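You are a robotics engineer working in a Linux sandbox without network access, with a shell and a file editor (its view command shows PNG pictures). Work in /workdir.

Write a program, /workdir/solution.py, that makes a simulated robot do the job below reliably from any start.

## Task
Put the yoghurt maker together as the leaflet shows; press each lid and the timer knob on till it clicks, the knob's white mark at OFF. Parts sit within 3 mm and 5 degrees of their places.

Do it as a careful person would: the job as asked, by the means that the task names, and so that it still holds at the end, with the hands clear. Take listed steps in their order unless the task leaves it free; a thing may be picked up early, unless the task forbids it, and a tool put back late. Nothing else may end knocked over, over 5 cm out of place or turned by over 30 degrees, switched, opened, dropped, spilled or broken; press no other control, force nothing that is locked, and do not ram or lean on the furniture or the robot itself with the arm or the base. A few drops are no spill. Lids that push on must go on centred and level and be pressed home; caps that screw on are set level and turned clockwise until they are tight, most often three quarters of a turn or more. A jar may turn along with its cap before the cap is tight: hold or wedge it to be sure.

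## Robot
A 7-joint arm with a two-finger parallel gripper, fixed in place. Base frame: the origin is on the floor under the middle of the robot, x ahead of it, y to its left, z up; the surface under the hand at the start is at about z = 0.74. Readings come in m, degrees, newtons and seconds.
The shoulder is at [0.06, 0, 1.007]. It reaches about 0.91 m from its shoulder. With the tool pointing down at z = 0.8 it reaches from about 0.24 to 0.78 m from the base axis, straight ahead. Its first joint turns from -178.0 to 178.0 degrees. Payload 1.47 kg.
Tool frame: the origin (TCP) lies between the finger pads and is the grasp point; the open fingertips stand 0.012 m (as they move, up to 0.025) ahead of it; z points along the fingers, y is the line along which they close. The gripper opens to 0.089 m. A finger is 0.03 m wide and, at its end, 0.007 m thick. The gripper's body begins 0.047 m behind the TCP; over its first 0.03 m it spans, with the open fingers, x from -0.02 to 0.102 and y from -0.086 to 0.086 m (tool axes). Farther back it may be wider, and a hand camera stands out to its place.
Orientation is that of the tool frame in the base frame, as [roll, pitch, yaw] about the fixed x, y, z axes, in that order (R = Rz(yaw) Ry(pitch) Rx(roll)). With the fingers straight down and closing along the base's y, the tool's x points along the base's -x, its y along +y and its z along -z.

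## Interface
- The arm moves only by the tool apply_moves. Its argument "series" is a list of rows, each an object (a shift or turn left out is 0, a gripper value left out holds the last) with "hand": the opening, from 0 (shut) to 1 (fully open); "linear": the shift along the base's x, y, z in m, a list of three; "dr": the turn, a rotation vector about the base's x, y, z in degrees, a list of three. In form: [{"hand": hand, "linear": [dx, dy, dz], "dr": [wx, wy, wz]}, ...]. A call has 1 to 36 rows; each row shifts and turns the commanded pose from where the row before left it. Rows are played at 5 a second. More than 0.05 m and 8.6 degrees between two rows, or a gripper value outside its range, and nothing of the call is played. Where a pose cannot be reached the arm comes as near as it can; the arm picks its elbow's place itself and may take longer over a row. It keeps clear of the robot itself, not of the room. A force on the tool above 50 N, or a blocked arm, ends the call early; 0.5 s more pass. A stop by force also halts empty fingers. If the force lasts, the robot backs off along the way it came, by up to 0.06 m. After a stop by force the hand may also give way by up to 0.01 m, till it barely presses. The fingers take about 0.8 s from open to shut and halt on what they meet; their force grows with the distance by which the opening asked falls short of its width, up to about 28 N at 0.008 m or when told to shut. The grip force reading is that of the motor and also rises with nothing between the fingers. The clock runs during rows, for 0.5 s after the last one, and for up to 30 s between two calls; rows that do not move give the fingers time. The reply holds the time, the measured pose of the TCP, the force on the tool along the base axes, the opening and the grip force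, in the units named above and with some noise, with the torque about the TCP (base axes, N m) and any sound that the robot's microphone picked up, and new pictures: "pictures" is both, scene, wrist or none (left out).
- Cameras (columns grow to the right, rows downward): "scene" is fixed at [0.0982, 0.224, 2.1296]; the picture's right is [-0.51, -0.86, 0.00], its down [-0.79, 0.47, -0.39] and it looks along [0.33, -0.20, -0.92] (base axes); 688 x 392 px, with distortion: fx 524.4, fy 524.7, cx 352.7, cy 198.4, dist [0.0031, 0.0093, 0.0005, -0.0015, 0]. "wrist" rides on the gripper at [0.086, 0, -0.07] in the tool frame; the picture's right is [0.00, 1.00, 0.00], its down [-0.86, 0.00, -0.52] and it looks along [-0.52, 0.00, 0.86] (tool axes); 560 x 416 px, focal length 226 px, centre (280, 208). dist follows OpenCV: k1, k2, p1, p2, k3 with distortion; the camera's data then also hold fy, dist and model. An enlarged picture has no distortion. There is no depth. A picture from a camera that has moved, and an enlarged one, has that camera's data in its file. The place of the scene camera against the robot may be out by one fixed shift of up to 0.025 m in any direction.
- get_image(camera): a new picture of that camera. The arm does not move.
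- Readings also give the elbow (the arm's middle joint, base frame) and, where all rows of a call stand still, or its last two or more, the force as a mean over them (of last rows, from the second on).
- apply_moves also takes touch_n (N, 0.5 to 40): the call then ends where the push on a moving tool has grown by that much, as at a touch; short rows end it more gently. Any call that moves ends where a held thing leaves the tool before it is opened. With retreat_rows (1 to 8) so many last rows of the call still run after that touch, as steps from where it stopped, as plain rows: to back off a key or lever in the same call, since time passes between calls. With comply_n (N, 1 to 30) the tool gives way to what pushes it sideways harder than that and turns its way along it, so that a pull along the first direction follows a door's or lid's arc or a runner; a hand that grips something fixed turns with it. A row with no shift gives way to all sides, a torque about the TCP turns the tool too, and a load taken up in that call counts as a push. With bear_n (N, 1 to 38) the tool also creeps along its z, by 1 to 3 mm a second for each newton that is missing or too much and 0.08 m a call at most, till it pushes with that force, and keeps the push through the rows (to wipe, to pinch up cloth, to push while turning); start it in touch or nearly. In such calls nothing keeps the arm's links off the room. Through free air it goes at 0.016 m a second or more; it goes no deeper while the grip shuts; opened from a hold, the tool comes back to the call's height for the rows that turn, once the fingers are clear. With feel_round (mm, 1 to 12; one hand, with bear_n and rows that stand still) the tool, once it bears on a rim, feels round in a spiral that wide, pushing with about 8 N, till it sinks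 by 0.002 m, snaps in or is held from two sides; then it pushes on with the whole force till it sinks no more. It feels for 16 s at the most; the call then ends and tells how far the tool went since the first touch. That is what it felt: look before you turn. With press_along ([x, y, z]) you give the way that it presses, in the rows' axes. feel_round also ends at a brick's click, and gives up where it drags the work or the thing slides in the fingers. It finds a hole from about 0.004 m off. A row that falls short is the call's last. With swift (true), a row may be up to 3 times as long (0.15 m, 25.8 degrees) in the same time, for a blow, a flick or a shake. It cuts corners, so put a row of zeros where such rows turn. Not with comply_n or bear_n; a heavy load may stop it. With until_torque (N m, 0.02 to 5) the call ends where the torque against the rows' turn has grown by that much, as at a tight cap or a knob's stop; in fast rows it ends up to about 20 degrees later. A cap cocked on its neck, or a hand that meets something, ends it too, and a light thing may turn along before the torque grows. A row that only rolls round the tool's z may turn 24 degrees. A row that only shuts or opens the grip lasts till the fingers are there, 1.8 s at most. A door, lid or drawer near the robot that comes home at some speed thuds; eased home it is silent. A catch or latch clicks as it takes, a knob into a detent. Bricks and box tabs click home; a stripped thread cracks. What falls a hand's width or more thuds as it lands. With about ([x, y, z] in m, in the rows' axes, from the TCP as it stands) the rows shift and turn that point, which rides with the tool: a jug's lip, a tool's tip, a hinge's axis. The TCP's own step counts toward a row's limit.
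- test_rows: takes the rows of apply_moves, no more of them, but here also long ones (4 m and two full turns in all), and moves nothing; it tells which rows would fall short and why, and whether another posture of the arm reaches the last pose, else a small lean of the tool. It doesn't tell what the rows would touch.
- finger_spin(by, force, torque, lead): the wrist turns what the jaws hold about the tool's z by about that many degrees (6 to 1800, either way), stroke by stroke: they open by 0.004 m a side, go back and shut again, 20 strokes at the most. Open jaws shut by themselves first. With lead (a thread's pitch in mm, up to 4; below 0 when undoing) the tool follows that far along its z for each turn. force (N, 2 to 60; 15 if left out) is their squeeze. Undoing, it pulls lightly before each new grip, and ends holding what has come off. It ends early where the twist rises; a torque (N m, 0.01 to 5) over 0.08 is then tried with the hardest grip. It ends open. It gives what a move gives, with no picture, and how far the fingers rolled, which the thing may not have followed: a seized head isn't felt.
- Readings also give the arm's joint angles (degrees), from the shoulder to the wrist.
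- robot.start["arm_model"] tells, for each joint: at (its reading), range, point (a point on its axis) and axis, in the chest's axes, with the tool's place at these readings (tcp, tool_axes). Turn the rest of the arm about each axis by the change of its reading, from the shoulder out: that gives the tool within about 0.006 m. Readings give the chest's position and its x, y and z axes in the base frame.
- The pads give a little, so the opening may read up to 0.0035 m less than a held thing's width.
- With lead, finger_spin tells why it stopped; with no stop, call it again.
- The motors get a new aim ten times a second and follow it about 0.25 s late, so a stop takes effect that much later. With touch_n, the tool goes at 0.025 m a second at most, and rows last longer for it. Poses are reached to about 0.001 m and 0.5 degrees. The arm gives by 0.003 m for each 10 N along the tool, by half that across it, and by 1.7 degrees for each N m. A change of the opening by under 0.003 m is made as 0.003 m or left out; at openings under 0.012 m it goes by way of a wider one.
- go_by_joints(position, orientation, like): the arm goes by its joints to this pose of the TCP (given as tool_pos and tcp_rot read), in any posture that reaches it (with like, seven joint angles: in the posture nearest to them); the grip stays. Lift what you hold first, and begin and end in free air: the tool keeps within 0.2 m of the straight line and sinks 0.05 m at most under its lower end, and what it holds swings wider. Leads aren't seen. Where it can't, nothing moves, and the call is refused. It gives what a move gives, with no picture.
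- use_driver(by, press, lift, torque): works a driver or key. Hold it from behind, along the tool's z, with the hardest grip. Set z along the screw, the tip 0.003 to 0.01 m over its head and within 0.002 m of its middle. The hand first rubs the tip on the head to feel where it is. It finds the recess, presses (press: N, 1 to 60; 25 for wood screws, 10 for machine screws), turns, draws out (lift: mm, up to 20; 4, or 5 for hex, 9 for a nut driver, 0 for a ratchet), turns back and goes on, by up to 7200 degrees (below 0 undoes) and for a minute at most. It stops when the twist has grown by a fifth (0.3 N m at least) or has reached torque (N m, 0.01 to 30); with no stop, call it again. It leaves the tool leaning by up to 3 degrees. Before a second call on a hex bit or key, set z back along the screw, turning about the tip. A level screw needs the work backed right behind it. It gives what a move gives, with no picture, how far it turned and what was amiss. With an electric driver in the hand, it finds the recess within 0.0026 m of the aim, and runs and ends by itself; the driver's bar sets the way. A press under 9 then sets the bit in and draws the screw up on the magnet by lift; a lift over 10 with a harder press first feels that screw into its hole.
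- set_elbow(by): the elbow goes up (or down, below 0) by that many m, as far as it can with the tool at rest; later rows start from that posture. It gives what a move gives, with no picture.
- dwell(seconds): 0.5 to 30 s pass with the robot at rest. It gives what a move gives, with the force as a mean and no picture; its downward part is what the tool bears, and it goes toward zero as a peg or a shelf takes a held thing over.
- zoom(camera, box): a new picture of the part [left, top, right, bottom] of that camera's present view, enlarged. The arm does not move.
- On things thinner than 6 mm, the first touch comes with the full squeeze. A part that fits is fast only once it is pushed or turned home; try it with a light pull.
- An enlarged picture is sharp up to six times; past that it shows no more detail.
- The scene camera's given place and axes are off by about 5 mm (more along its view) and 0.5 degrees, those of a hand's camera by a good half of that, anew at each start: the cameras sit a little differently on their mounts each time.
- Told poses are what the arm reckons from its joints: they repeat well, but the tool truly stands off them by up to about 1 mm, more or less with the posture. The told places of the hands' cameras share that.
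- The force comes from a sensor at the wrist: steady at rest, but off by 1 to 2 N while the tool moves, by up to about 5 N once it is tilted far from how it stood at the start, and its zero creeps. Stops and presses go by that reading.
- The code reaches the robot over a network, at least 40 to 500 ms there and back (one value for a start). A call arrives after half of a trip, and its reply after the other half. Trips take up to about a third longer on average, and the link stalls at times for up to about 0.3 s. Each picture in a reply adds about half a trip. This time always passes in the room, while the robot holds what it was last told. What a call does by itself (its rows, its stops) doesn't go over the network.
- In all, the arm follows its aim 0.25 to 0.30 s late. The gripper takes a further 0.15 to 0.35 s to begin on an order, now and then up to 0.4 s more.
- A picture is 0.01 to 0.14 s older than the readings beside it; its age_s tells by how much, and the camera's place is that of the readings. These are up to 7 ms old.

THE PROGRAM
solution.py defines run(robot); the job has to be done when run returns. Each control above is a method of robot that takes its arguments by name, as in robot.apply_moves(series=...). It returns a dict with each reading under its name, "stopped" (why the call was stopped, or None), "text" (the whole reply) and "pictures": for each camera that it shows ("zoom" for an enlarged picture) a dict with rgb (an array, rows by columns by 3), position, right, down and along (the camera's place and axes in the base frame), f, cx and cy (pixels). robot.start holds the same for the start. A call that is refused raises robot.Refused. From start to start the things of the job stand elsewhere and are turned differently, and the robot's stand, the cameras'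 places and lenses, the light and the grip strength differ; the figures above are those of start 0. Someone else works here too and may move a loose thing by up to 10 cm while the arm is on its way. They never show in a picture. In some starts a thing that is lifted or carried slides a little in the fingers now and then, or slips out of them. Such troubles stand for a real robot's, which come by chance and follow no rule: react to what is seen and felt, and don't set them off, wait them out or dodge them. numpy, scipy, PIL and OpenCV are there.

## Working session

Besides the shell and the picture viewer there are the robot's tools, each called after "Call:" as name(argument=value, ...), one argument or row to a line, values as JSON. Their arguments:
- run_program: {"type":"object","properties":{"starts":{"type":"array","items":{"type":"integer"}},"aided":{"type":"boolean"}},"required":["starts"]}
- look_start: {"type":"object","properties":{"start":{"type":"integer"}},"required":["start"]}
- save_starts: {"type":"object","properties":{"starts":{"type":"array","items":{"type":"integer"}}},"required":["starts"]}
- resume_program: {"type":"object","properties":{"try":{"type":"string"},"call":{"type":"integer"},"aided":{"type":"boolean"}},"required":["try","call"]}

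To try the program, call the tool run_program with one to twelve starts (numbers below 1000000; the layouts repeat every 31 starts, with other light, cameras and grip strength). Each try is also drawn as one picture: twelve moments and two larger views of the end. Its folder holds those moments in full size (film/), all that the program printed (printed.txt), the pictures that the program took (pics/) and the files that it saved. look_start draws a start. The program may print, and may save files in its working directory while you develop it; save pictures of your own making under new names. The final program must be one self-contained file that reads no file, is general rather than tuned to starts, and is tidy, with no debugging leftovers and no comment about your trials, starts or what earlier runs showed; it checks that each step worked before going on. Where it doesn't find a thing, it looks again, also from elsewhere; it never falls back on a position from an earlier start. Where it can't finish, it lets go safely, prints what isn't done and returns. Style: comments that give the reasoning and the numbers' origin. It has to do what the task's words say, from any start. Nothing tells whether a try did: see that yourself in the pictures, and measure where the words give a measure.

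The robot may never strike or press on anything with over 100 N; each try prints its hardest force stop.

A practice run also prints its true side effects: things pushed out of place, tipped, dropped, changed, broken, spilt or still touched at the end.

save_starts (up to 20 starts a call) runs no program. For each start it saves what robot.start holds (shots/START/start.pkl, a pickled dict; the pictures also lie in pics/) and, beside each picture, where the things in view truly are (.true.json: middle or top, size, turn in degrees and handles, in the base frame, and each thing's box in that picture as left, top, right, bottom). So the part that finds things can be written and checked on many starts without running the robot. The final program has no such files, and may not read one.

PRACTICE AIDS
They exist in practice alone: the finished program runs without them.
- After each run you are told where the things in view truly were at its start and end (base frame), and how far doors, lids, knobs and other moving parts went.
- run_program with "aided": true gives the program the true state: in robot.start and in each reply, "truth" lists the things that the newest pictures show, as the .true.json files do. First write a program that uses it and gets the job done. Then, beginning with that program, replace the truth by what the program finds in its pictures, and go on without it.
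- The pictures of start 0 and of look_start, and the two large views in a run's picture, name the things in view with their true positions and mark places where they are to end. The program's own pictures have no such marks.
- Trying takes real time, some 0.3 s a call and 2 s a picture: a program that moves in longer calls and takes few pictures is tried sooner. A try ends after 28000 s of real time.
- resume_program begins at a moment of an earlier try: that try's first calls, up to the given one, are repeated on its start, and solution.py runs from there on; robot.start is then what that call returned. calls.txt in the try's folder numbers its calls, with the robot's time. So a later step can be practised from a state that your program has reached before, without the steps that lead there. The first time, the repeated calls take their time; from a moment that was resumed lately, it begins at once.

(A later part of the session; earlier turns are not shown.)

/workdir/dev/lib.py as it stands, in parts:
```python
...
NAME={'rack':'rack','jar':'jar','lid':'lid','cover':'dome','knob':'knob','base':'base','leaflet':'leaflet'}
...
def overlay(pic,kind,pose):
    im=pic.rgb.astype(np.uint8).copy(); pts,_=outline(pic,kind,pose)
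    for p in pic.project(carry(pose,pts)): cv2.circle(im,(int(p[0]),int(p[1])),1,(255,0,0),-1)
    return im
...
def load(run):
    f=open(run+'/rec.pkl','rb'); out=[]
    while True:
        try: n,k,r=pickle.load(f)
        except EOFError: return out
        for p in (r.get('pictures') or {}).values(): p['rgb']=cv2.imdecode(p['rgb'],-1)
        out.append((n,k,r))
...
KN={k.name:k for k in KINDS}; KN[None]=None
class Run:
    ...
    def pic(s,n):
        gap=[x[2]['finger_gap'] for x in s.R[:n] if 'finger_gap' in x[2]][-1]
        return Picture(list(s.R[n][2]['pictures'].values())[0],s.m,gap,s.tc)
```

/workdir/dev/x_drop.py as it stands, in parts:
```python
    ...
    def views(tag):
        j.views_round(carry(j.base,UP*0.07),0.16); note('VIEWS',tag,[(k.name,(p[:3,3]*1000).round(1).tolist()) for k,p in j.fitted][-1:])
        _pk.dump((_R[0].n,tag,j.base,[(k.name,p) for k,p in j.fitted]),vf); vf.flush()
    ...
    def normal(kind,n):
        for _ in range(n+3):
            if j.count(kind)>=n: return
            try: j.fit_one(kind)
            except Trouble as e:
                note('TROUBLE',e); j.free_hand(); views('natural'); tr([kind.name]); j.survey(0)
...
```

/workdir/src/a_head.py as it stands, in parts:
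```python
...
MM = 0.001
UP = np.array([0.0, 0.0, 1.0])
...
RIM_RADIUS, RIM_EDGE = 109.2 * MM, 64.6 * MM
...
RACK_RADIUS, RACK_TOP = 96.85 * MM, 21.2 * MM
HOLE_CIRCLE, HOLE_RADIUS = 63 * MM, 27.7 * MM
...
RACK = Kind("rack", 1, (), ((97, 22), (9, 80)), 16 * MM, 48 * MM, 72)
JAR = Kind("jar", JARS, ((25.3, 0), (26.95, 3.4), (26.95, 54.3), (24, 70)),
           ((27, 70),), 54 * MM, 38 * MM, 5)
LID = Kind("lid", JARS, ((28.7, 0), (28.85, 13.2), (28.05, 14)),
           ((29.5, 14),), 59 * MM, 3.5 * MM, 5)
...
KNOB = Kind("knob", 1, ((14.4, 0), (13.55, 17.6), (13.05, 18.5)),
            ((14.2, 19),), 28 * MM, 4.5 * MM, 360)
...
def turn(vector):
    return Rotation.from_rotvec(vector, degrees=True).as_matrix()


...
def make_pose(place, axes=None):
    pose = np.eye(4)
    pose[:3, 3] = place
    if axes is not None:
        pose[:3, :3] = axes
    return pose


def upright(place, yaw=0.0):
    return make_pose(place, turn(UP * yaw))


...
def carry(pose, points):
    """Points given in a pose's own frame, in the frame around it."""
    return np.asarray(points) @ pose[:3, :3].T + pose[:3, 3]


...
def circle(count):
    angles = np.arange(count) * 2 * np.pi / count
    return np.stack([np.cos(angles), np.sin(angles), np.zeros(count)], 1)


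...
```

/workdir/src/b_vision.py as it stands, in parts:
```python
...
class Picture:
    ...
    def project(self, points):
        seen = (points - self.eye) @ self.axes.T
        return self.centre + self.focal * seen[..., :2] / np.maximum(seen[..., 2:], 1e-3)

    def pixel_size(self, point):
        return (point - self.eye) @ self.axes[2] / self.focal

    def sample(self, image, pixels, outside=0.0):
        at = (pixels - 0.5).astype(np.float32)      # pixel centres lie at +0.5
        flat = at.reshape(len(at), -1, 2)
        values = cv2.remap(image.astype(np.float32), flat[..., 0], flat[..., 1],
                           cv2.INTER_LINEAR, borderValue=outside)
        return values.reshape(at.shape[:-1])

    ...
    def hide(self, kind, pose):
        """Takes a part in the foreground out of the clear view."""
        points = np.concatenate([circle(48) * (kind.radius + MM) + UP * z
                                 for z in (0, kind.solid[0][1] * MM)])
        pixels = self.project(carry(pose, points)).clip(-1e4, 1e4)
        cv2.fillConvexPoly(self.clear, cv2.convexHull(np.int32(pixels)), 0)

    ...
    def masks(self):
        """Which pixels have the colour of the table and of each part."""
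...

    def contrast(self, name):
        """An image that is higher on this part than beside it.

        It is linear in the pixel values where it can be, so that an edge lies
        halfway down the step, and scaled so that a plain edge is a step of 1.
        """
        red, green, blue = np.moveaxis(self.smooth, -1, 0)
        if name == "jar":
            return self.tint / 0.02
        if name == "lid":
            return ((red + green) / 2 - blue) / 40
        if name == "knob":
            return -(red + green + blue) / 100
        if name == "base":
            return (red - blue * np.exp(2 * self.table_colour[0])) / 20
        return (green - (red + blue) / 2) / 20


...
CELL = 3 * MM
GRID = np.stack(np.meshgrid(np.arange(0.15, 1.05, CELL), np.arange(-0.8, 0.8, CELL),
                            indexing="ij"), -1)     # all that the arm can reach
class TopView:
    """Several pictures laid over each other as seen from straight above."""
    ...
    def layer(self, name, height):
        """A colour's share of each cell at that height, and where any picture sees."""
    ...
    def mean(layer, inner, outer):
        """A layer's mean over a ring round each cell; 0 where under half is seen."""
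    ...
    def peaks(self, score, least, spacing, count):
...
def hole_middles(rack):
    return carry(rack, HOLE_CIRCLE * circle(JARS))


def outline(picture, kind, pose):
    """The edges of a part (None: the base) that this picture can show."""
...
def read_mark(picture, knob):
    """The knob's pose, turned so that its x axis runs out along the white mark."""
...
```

View /workdir/v/a.png

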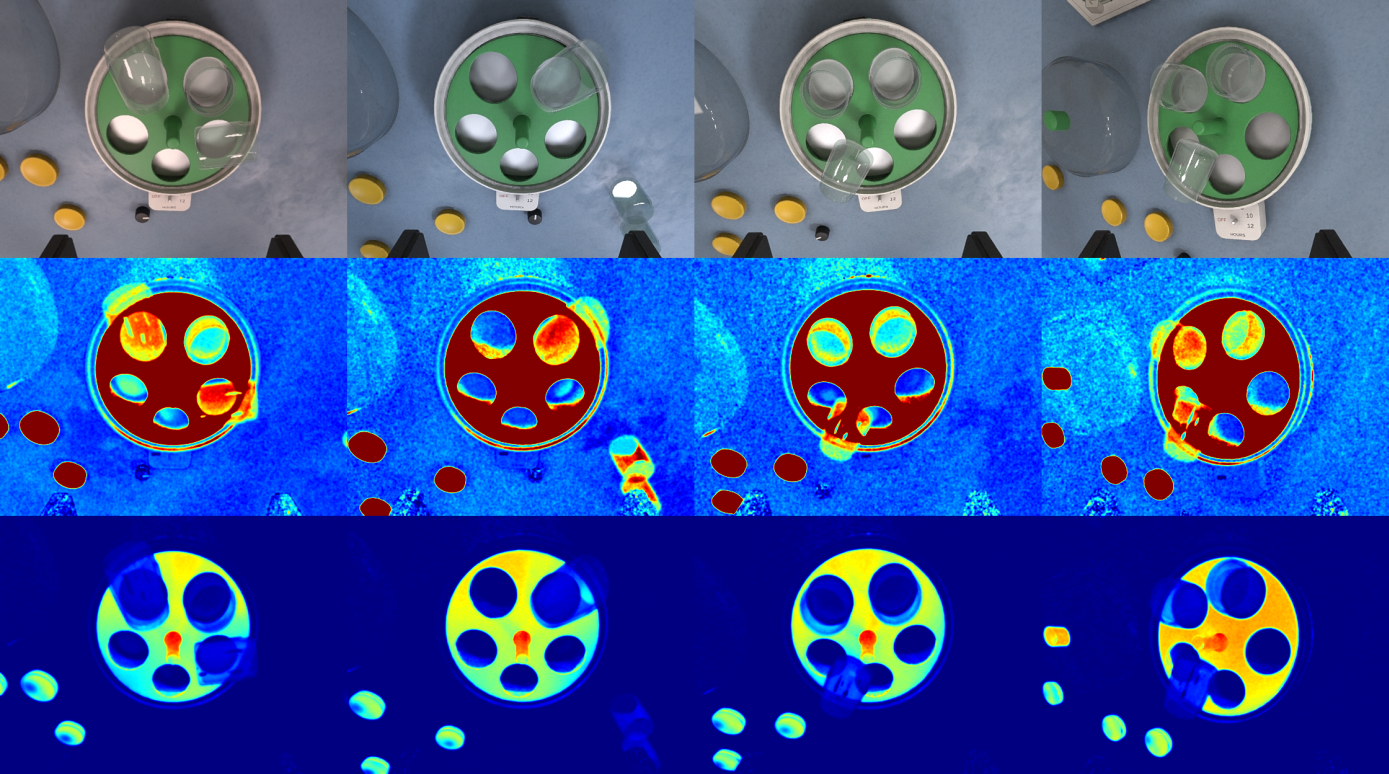

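```bash
cd /workdir && python3 - <<'E'
def sub(f,a,b,n=1):
    s=open(f).read(); assert s.count(a)>=1,(f,a); open(f,'w').write(s.replace(a,b,n))
sub('src/b_vision.py','''    def contrast(self, name):''','''    def evidence(self, name):
        """+1 where a pixel looks like this part, -1 where not, 0 where it can't tell.

        Glass in front of the rack has a tint of 0.1 to 0.2, the bare rack 0.3 or more.
        """
        if name == "jar":
            image = np.minimum((self.tint - 0.02) / 0.015, (0.27 - self.tint) / 0.05)
            image[self.smooth.max(-1) > 235] = 0        # the lamps' glints
        elif name == "lid":
            image = (self.warm - 0.28) / 0.08           # through glass a lid is half as warm
        else:
            image = 2.0 * self.masks[name] - 1
        return np.float32(image.clip(-1, 1) * self.clear)

    def contrast(self, name):''')
s=open('src/b_vision.py').read()
s=s.rstrip('\n')+'''


# ------------------------------------------------------------------ fallen parts

@cache
def skin(kind):
    """Points spread over a part's coloured surface, just inside it."""
    if kind is RACK:
        points = np.concatenate([circle(count) * r * MM for r, count in ((20, 5), (45, 20), (70, 30), (95, 45))])
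        solid = np.linalg.norm(points[:, None] - hole_middles(np.eye(4)), axis=-1).min(1) > HOLE_RADIUS + MM
        return np.concatenate([points[solid] + UP * RACK_TOP, UP * np.linspace(30, 76, 8)[:, None] * MM])
    radii, heights = np.array(kind.outline).T
    return np.concatenate([circle(20) * (np.interp(z, heights, radii) - 0.5) + UP * z
                           for z in np.linspace(heights[0] + 0.5, heights[-1] - 0.5, 4)]) * MM


def fit_solid(pictures, kind, low, high):
    """Finds a part in any attitude, with its middle between two corners.

    It is laid so that all of it falls on its colour in all pictures: the best of
    many random poses climb in ever smaller steps, and the worst drop out. Returns
    the pose and the mean evidence for it.
    """
    middle = skin(kind).mean(0)
    points, rng = skin(kind) - middle, np.random.default_rng(0)
    size = np.linalg.norm(points, axis=1).max()
    evidence = [picture.evidence(kind.name) for picture in pictures]

    def rate(places, axes, blur):
        world = places[:, None] + points @ axes.transpose(0, 2, 1)
        return np.mean([picture.sample(cv2.GaussianBlur(image, (0, 0), blur / picture.pixel_size(high)),
                                       picture.project(world)).mean(1)
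                        for picture, image in zip(pictures, evidence)], axis=0)

    places, axes = rng.uniform(low, high, (20000, 3)), Rotation.random(20000, rng).as_matrix()
    score = rate(places, axes, 4 * MM)
    for step, count in zip(np.geomspace(7, 0.3, 20) * MM, np.geomspace(200, 10, 20).astype(int)):
        best = np.argsort(-score)[:count]
        jumps = rng.normal(size=(count, 16, 6)) * step
        jumps[:, 0] = 0
        places = (places[best, None] + jumps[..., :3]).reshape(-1, 3).clip(low, high)
        axes = turn(np.degrees(jumps[..., 3:].reshape(-1, 3) / size)) @ axes[best].repeat(16, 0)
        score = rate(places, axes, max(step / 2, 0.7 * MM))
        best = score.reshape(count, 16).argmax(1) + 16 * np.arange(count)
        places, axes, score = places[best], axes[best], score[best]
    best = score.argmax()
    return make_pose(places[best] - axes[best] @ middle, axes[best]), score[best]


'''
open('src/b_vision.py','w').write(s)
E
cat > dev/t5.py <<'E'
exec(open('dev/lib.py').read())
ims=[]
for run in sys.argv[1:]:
    r=Run('011_start'+run); f=open(r.d+'/views.pkl','rb'); known=[]; last=None
    while True:
        try: n,tag,base,fitted=pickle.load(f)
        except EOFError: break
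        if tag=='natural': continue
        kind=LID if int(run) in (3,4,6) else JAR
        ps=[r.pic(i) for i in (n-4,n-2,n)]
        for p in ps:
            for k,pose in [(KN[k],base@q) for k,q in fitted]+known:
                if k is kind: p.hide(k,pose)
        t0=time.time(); pose,sc=fit_solid(ps,kind,base[:3,3]+[-.14,-.14,.04],base[:3,3]+[.14,.14,.15]); t0=time.time()-t0
        mid=carry(pose,UP*kind.height/2); T=[t for t in r.R[n][2]['truth'] if NAME.get(t['name'].split()[-1])==kind.name]
        t=min(T,key=lambda t:np.linalg.norm(mid-t['centre']))
        print(run,n,tag,round(float(sc),2),(mid-t['centre'])*1000,round(np.degrees(np.arccos(pose[2,2]))),t['tilt'],round(t0,1))
        if tag!='ref':
            known.append((kind,pose))
            q=r.pic(n-2); ims.append(overlay(q,kind,pose)[20:380,100:460])
c=6; ims+=[ims[0]*0]*(-len(ims)%c)
M=np.vstack([np.hstack(ims[i:i+c]) for i in range(0,len(ims),c)])[:,:,::-1]; cv2.imwrite('v/a.png',cv2.resize(M,None,fx=.65,fy=.65,interpolation=cv2.INTER_AREA))
E
python3 dev/t5.py 5 8 12 13 3 4 6
```

```text
5 83 ref 0.05 [ 61.42  99.52 114.96] 50 0 0.7
5 105 drop jar 0.82 [  1.04   3.96 -16.37] 18 64 0.6
5 127 drop jar 0.87 [ -1.83  -2.25 -12.63] 17 86 0.7
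5 149 drop jar 0.45 [ 3.15 -3.65 -3.83] 33 31 0.8
8 104 ref 0.0 [ 86.3  -87.87  75.47] 92 0 0.6
8 126 drop jar 0.87 [ -8.32  -0.5  -11.56] 145 90 0.7
8 148 drop jar 0.6 [-0.96 -0.34 -3.67] 1 0 0.7
8 170 drop jar 0.42 [  0.82   8.24 -14.99] 14 49 0.6
12 58 ref 0.0 [  1.51  52.65 102.48] 71 0 0.5
12 80 drop jar 0.81 [  1.95  -8.08 -16.88] 16 45 0.7
12 102 drop jar 0.78 [ -0.27   2.09 -18.02] 24 90 0.5
12 124 drop jar 0.52 [  7.3   -1.78 -11.1 ] 36 43 0.5
13 184 ref -0.01 [86.67 34.66 80.64] 170 0 0.6
3 276 ref 0.0 [86.56 25.91 43.39] 79 0 0.5
3 325 drop lid 0.79 [-1.27  2.71 -1.34] 83 108 0.4
3 347 drop lid 0.85 [-0.89  0.48 -0.37] 93 98 0.6
4 213 ref 0.0 [ 309.09 -166.31  133.17] 84 0 0.7
4 235 drop lid 0.98 [-0.47 -1.53 -2.74] 84 12 0.6
4 257 drop lid 0.8 [ 0.32 -1.22 -1.46] 90 90 0.6
6 219 ref 0.42 [ 14.47 -18.53  32.9 ] 121 0 0.7
6 241 drop lid 0.96 [-0.5  -1.16 -3.54] 62 11 0.5
6 263 drop lid 0.8 [-0.72 -1.   -2.25] 97 99 0.5
6 285 drop lid 0.75 [-3.17 -6.74 -7.45] 18 35 0.5
```

```bash
cd /workdir && python3 - <<'E'
s=open('src/b_vision.py').read()
a=s.index('@cache\ndef skin'); 
s=s[:a]+'''@cache
def skin(kind):
    """Patches of equal area over a part's coloured surface: their middles and normals."""
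    def spiral(count):      # the golden angle spreads points evenly
        angles = np.arange(count) * np.pi * (3 - np.sqrt(5))
        return np.stack([np.cos(angles), np.sin(angles), 0 * angles], 1), (np.arange(count)[:, None] + 0.5) / count

    if kind is RACK:
        outward, share = spiral(500)
        points = outward * np.sqrt(share) * RACK_RADIUS + UP * RACK_TOP
        points = points[np.linalg.norm(points[:, None] - hole_middles(np.eye(4)), axis=-1).min(1) > HOLE_RADIUS]
        return points, np.tile(UP, (len(points), 1))
    radii, heights = np.array(kind.outline).T * MM
    length = heights[-1] - heights[0]
    outward, share = spiral(int(300 * length / (length + radii[1])))
    levels = heights[0] + share * length
    points, normals = [outward * np.interp(levels, heights, radii) + UP * levels], [outward]
    outward, share = spiral((300 - len(outward)) // 2)
    for end in (0, -1):
        points.append(outward * np.sqrt(share) * radii[end] + UP * heights[end])
        normals.append(np.tile(UP, (len(outward), 1)))
    return np.concatenate(points), np.concatenate(normals)


def fit_solid(pictures, kind, low, high):
    """Finds a part in any attitude, with its middle between two corners.

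    It is laid so as to cover as much of its colour as it can in all pictures, and
    nothing else: the best of many random poses climb in ever smaller steps, and
    the worst drop out. Returns the pose and the mean evidence under it.
    """
    points, normals = skin(kind)
    middle, rng = points.mean(0), np.random.default_rng(0)
    points, size = points - middle, np.linalg.norm(points - middle, axis=1).max()
    evidence = [picture.evidence(kind.name) for picture in pictures]

    def rate(places, axes, blur):
        world, facing = places[:, None] + points @ axes.transpose(0, 2, 1), normals @ axes.transpose(0, 2, 1)
        covered, area = 0, 0
        for picture, image in zip(pictures, evidence):
            rays = picture.eye - world
            seen = np.abs((facing * rays).sum(-1)) / (rays ** 2).sum(-1) ** 1.5     # a patch's solid angle
            image = cv2.GaussianBlur(image, (0, 0), blur / picture.pixel_size(high))
            covered, area = covered + (seen * picture.sample(image, picture.project(world))).sum(1), area + seen.sum(1)
        return covered, area

    places, axes = rng.uniform(low, high, (8000, 3)), Rotation.random(8000, rng).as_matrix()
    score, area = rate(places, axes, 4 * MM)
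    for step, count in zip(np.geomspace(8, 0.3, 24) * MM, np.geomspace(150, 6, 24).astype(int)):
        best = np.argsort(-score)[:count]
        jumps = rng.normal(size=(count, 16, 6)) * step
        jumps[:, 0] = 0
        places = (places[best, None] + jumps[..., :3]).reshape(-1, 3).clip(low, high)
        axes = turn(np.degrees(jumps[..., 3:].reshape(-1, 3) / size)) @ axes[best].repeat(16, 0)
        score, area = rate(places, axes, max(step / 2, size / 30))
        best = score.reshape(count, 16).argmax(1) + 16 * np.arange(count)
        places, axes, score, area = places[best], axes[best], score[best], area[best]
    best = score.argmax()
    return make_pose(places[best] - axes[best] @ middle, axes[best]), score[best] / area[best]


'''
open('src/b_vision.py','w').write(s)
E
python3 dev/t5.py 5 8 12 13 3 4 6
```

```text
5 83 ref 0.05 [ 61.41  94.81 114.97] 39 0 2.7
5 105 drop jar 0.83 [ 0.29 -1.12 -1.31] 118 64 2.5
5 127 drop jar 0.82 [ 0.63 -2.2  -0.83] 102 86 2.7
5 149 drop jar 0.39 [-1.05  0.81 -1.31] 24 31 3.1
8 104 ref 0.0 [ 86.52 -88.91  81.63] 68 0 2.4
8 126 drop jar 0.82 [-1.03 -1.02  1.73] 103 90 3.0
8 148 drop jar 0.59 [-0.53 -0.29 -2.29] 1 0 3.0
8 170 drop jar 0.39 [-0.57 -2.01 -1.61] 42 49 2.2
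12 58 ref -0.01 [ 4.7  52.64 78.91] 138 0 2.9
12 80 drop jar 0.81 [-1.14  1.7  -1.59] 141 45 2.7
12 102 drop jar 0.81 [ 0.28  0.53 -0.95] 101 90 2.6
12 124 drop jar 0.36 [ 8.78 -1.39 -5.77] 20 43 2.6
13 184 ref -0.0 [86.8  31.95 80.64] 167 0 2.8
3 276 ref 0.03 [ 71.52 -43.65  78.95] 61 0 2.7
3 325 drop lid 0.74 [-0.42  1.09  0.63] 107 108 2.6
3 347 drop lid 0.79 [-0.32  0.84  0.52] 100 98 2.7
4 213 ref 0.0 [ 311.42 -232.19  105.26] 80 0 2.6
4 235 drop lid 0.96 [-0.45 -0.85  0.2 ] 11 12 2.5
4 257 drop lid 0.74 [ 0.07 -1.27  0.87] 91 90 2.5
6 219 ref 0.48 [ 18.22 -18.65  32.77] 90 0 2.5
6 241 drop lid 0.94 [ 0.17 -1.25 -1.02] 6 11 2.5
6 263 drop lid 0.78 [-1.57 -0.79  1.05] 79 99 2.5
6 285 drop lid 0.31 [ 0.14  0.13 -1.53] 35 35 2.0
```

View /workdir/v/a.png

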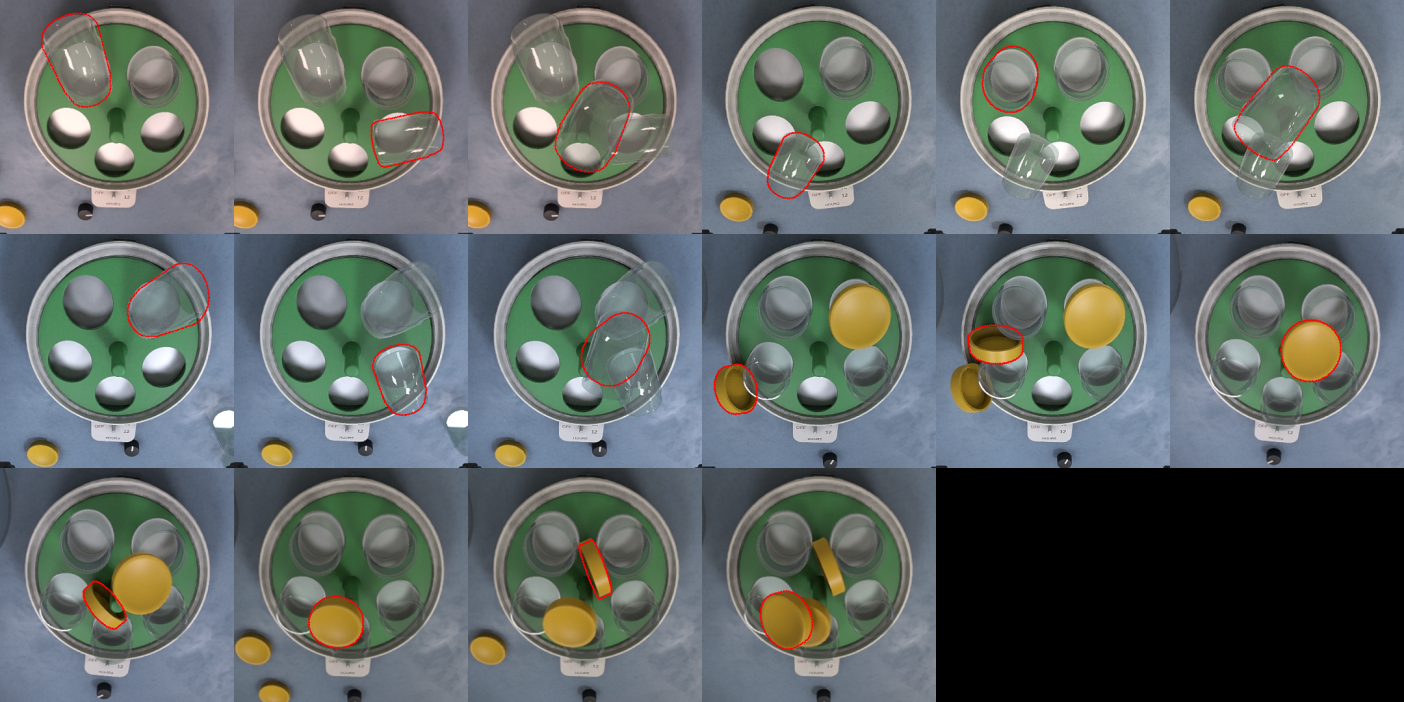

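```bash
cd /workdir && cat > dev/t6.py <<'E'
exec(open('dev/lib.py').read())
def rough(picture,pose):
    pts=np.concatenate([circle(40)*r*MM for r in (6,12,17,21,25)]); 
    l=picture.sample(picture.light,picture.project(carry(pose,pts+UP*14*MM)))
    x,y=pts[:,0]*40,pts[:,1]*40; A=np.stack([x*0+1,x,y,x*x,y*y,x*y],1)
    res=l-A@np.linalg.lstsq(A,l,rcond=None)[0]
    return round(float(res.std()),3)
out=[]
for run in ('010_start1','010_start2','010_start9','011_start3','011_start4','011_start6'):
    r=Run(run)
    for n,k in r.K.items():
        if k[2]=='lid' and r.R[n-1][2]['finger_gap']>0.085: out.append(rough(r.pic(n),k[4]))
print('upright',out)
for run,n,kind in (('011_start6',311,LID),('011_start6',337,KNOB),('011_start4',336,KNOB)):
    r=Run(run); ps=[r.pic(i) for i in (n-4,n-2,n)]
    T=[t for t in r.R[n][2]['truth'] if NAME.get(t['name'].split()[-1])==kind.name]; t=min(T,key=lambda t:np.linalg.norm(np.array(t['centre'][:2])-[.5,-.3]))
    c=np.array(t['centre']); pose,sc=fit_solid(ps,kind,c-[.05,.05,0.005],c+.05)
    print(run,kind.name,sc,(carry(pose,UP*kind.height/2)-c)*1000,np.degrees(np.arccos(pose[2,2])),t['tilt'])
    rev=pose@make_pose(UP*kind.outline[-1][1]*MM,turn([180,0,0]))
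    for p in ps:
        for q in (pose,rev):
            v=p.eye-q[:3,3]; f=v@q[:3,2]/np.linalg.norm(v)
            if f>0: print('   ',round(f,2),rough(p,q) if kind is LID else read_mark(p,q) is not None)
for run,ns in (('011_start4',(235,257)),('011_start6',(241,263)),('011_start3',(325,347))):
    r=Run(run); known=[]
    for n in ns:
        ps=[r.pic(i) for i in (n-4,n-2,n)]
        if run=='011_start3' and not known: known.append(upright([0.681,-0.016,0.833]))
        for p in ps:
            for k in known: p.hide(LID,k)
        pose,sc=fit_solid(ps,LID,r.base[:3,3]+[-.14,-.14,.04],r.base[:3,3]+[.14,.14,.15]); known.append(pose)
        rev=pose@make_pose(UP*14*MM,turn([180,0,0])); o=[]
        for p in ps:
            for q in (pose,rev):
                v=p.eye-q[:3,3]; f=v@q[:3,2]/np.linalg.norm(v)
                if f>0: o.append((round(f,2),round(np.degrees(np.arccos(q[2,2]))),rough(p,q)))
        print(run,n,[tuple(map(float,x)) for x in o])
# base scores
for run,gs in (('010_start9',(4,48,405)),('010_start1',(3,431)),('010_start2',(3,519)),('011_start13',(3,)),('011_start8',(3,))):
    r=Run(run)
    for g in gs:
        tv=TopView([r.pic(i) for i in (g,g+2,g+4)],r.base[2,3]); w=tv.layer('white',RIM_EDGE); t=tv.layer('table',RIM_EDGE)
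        A,B,C=tv.mean(w,0.095,0.108),tv.mean(t,0.114,0.13),1-tv.mean(t,0,0.095); S=A*B*C
        o=[]
        for p in tv.peaks(S,0.1,0.15,2):
            i=tuple(np.round((p[:2]-GRID[0,0])/CELL).astype(int)); o.append((p[:2].round(2),np.array([A[i],B[i],C[i],S[i]])))
        print(run,g,o)
E
python3 dev/t6.py
```

```text
upright [0.045, 0.045, 0.049, 0.039, 0.041, 0.043, 0.045, 0.049, 0.046, 0.031, 0.032, 0.044, 0.046, 0.047, 0.047, 0.042, 0.038, 0.043, 0.045, 0.045, 0.048, 0.039, 0.05, 0.046, 0.047, 0.047, 0.054, 0.046, 0.047, 0.044]Traceback (most recent call last):
  File "/workdir/dev/t6.py", line 16, in <module>
    T=[t for t in r.R[n][2]['truth'] if NAME.get(t['name'].split()[-1])==kind.name]; t=min(T,key=lambda t:np.linalg.norm(np.array(t['centre'][:2])-[.5,-.3]))
                                                                                       ~~~^^^^^^^^^^^^^^^^^^^^^^^^^^^^^^^^^^^^^^^^^^^^^^^^^^^^^^^^^^^^^^^^^^^
ValueError: min() iterable argument is empty
```

```bash
cd /workdir && ls && cat dev/build.sh && wc -l src/* && cat src/a_head.py
```

```text
__pycache__
dev
pics
runs
shots
solution.py
src
start0
v
#!/bin/bash
cd /workdir; cat src/[a-e]_*.py > solution.py; for f in "$@"; do cat dev/$f.py >> solution.py; done; python3 -m py_compile solution.py; date
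  218 src/a_head.py
  521 src/b_vision.py
  117 src/c_arm.py
   98 src/d_plan.py
  441 src/e_job.py
 1395 total
"""Puts the yoghurt maker together in the leaflet's order.

The leaflet's steps: 1 base, 2 rack (one hole facing the timer), 3 five jars,
4 five lids, 5 dome, 6 timer knob (mark at OFF).

The hand camera does all the measuring. It is first calibrated on the base.
Parts are found by colour and then located by fitting their outlines, both on
the table and again in the fingers just before they are set in.

Lengths are in metres and angles in degrees. A pose is a 4 x 4 matrix; that of
a part has its origin in the middle of the part's foot and z up its axis.
"""
from dataclasses import dataclass
from functools import cache, cached_property

import cv2
import numpy as np
from scipy import ndimage
from scipy.spatial.transform import Rotation

MM = 0.001
UP = np.array([0.0, 0.0, 1.0])

# ------------------------------------------------------------------ the kit
# All sizes of the kit are measured on the parts, in calibrated close pictures.

TABLE_GUESS = 0.74      # the task's "about"; the calibration measures it

# The base's x axis points from the bowl's middle to the timer's spindle.
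RIM_RADIUS, RIM_EDGE = 109.2 * MM, 64.6 * MM
BOWL_FLOOR = 34 * MM
DOME_LEDGE = 58 * MM
DIAL_HEIGHT = 36 * MM
SPINDLE = np.array([135, 0, 48]) * MM       # its top
# Print on the dial: middle of the ink (x, y) and half its extent, in mm.
DIAL_WORDS = np.array([
    [134.8, -23.6, 2.5, 7.5],       # OFF
    [158.3, -0.1, 2.2, 12.0],       # HOURS
    [143.1, 21.9, 3.0, 5.0],        # 12
    [127.4, 22.0, 3.0, 5.0],        # 10
    [115.2, 11.4, 3.0, 2.0],        # 8
    [112.2, -4.15, 3.0, 2.0],       # 6
]) * MM
OFF_BEARING = -90.0     # of the word OFF, seen from the spindle, in the base's axes

# The rack's x axis points at one of its five holes.
RACK_RADIUS, RACK_TOP = 96.85 * MM, 21.2 * MM
HOLE_CIRCLE, HOLE_RADIUS = 63 * MM, 27.7 * MM
JARS = 5
LID_SEAT = 60 * MM      # a lid's foot over its jar's
KNOB_SEAT = 37.5 * MM


@dataclass(frozen=True)
class Kind:
    """One kind of loose part."""
    name: str
    count: int
    outline: tuple      # (radius, height) in mm of the round body that is fitted
    solid: tuple        # (radius, top) in mm of the cylinders that the hand must miss
    width: float        # across the place where it is gripped
    tips: float         # height of the fingertips over its foot in that grip
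    period: float       # the turn after which it looks the same; 5 stands for round

    @property
    def radius(self):
        return self.solid[0][0] * MM

    @property
    def height(self):
        return self.solid[-1][1] * MM


RACK = Kind("rack", 1, (), ((97, 22), (9, 80)), 16 * MM, 48 * MM, 72)
JAR = Kind("jar", JARS, ((25.3, 0), (26.95, 3.4), (26.95, 54.3), (24, 70)),
           ((27, 70),), 54 * MM, 38 * MM, 5)
LID = Kind("lid", JARS, ((28.7, 0), (28.85, 13.2), (28.05, 14)),
           ((29.5, 14),), 59 * MM, 3.5 * MM, 5)
DOME = Kind("dome", 1, ((15.85, 72.3), (15.8, 94.9), (9, 98)),
            ((103.5, 62), (95, 75), (15.5, 98)), 31 * MM, 79 * MM, 5)
KNOB = Kind("knob", 1, ((14.4, 0), (13.55, 17.6), (13.05, 18.5)),
            ((14.2, 19),), 28 * MM, 4.5 * MM, 360)
KINDS = (RACK, JAR, LID, DOME, KNOB)

# ------------------------------------------------------------------ the robot

SHOULDER = np.array([0.06, 0.0])
FULL_GAP = 88.8 * MM
# The hand camera's nominal place and its right, down and along axes (tool frame).
CAMERA_PLACE = np.array([0.0864, 0.0, -0.0695])
CAMERA_AXES = np.array([[0, 1, 0], [-0.856, 0, -0.517], [-0.517, 0, 0.856]])
CAMERA_AXES = CAMERA_AXES / np.linalg.norm(CAMERA_AXES, axis=1, keepdims=True)


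class Trouble(Exception):
    """A step did not work; it may be tried again."""


# ------------------------------------------------------------------ geometry

def wrap(angle, period=360.0):
    return (angle + period / 2) % period - period / 2


def turn(vector):
    return Rotation.from_rotvec(vector, degrees=True).as_matrix()


def turn_between(new, old):
    return Rotation.from_matrix(new[:3, :3] @ old[:3, :3].T).as_rotvec(degrees=True)


def make_pose(place, axes=None):
    pose = np.eye(4)
    pose[:3, 3] = place
    if axes is not None:
        pose[:3, :3] = axes
    return pose


def upright(place, yaw=0.0):
    return make_pose(place, turn(UP * yaw))


def shifted(pose, shift):
    return make_pose(pose[:3, 3] + shift, pose[:3, :3])


def carry(pose, points):
    """Points given in a pose's own frame, in the frame around it."""
    return np.asarray(points) @ pose[:3, :3].T + pose[:3, 3]


def heading(vector):
    return np.degrees(np.arctan2(vector[1], vector[0]))


def yaw_of(pose):
    return heading(pose[:, 0])


def lean_of(pose):
    return np.degrees(np.arccos(min(1.0, abs(pose[2, 2]))))


def apart(a, b):
    """Horizontal distance between two poses."""
    return np.linalg.norm(a[:2, 3] - b[:2, 3])


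def bearing(place):
    """Direction of a place as seen from the shoulder."""
    return heading(place[:2] - SHOULDER)


def hand_axes(yaw, tilt=0.0):
    """Fingers down, the camera on the side `yaw`; they lean to that side by `tilt`."""
    return turn(UP * yaw) @ turn([0, -tilt, 0]) @ np.diag([1.0, -1.0, -1.0])


def aimed_at(point, axes, distance):
    """The tool's pose that shows a point in the clear upper part of the hand camera's picture."""
    return make_pose(point - axes @ (CAMERA_PLACE + distance * (CAMERA_AXES[2] - 0.25 * CAMERA_AXES[1])), axes)


def circle(count):
    angles = np.arange(count) * 2 * np.pi / count
    return np.stack([np.cos(angles), np.sin(angles), np.zeros(count)], 1)


def least_squares(residuals, start, spread, scale, rounds=5):
    """Gauss-Newton with Cauchy weights of that scale and a prior of that spread."""
    start, spread = np.asarray(start, float), np.asarray(spread, float)
    x, unit = start.copy(), np.eye(len(start))
    for _ in range(rounds):
        r = residuals(x)
        slope = np.stack([residuals(x + e * spread * 1e-3) - r for e in unit], 1) * 1e3
        weight = 1 / (scale ** 2 + r ** 2)
        x -= spread * np.linalg.solve(slope.T @ (slope * weight[:, None]) + unit,
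                                      slope.T @ (weight * r) + (x - start) / spread)
    return x


# ------------------------------------------------------------------ the hand's shape

def fingertip(gap):
    """How far the fingertips stand ahead of the TCP.

    They swing on 55 mm links; the curve agrees with touches on the table at
    four openings (12.6 mm when open, 25 mm when nearly shut).
    """
    sideways = (35.5 * MM - (FULL_GAP - gap) / 2) / (55 * MM)
    return -29.6 * MM + 55 * MM * np.sqrt(1 - sideways ** 2)


def finger_boxes(gap):
    """Boxes (low corner, high corner) round both fingers and their links."""
    tip, half = fingertip(gap) / MM, gap / 2 / MM
    left = [((-15, half, tip - 17), (15, half + 7, tip)),
            ((-15, half, tip - 36), (15, half + 14, tip - 17)),
            ((-19, half, tip - 50), (19, half + 23, tip - 36)),
            ((-20, half / 2, -100), (20, half + 42, tip - 50))]
    return np.array(left + [np.array(box) * [1, -1, 1] for box in left]) * MM


# Camera, gripper body and wrist, generously; the task gives the camera's side.
BODY_BOXES = np.array([((20, -50, -125), (102, 50, -47)),
                       ((-40, -55, -160), (40, 55, -72)),
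                       ((-48, -48, -300), (48, 48, -160))]) * MM


def box_points(box, spacing):
    """A lattice over a box's faces."""
    lines = [np.linspace(a, b, int(abs(b - a) / spacing) + 2) for a, b in zip(*box)]
    points = np.stack(np.meshgrid(*lines), -1).reshape(-1, 3)
    return points[((points == box[0]) | (points == box[1])).any(1)]
```

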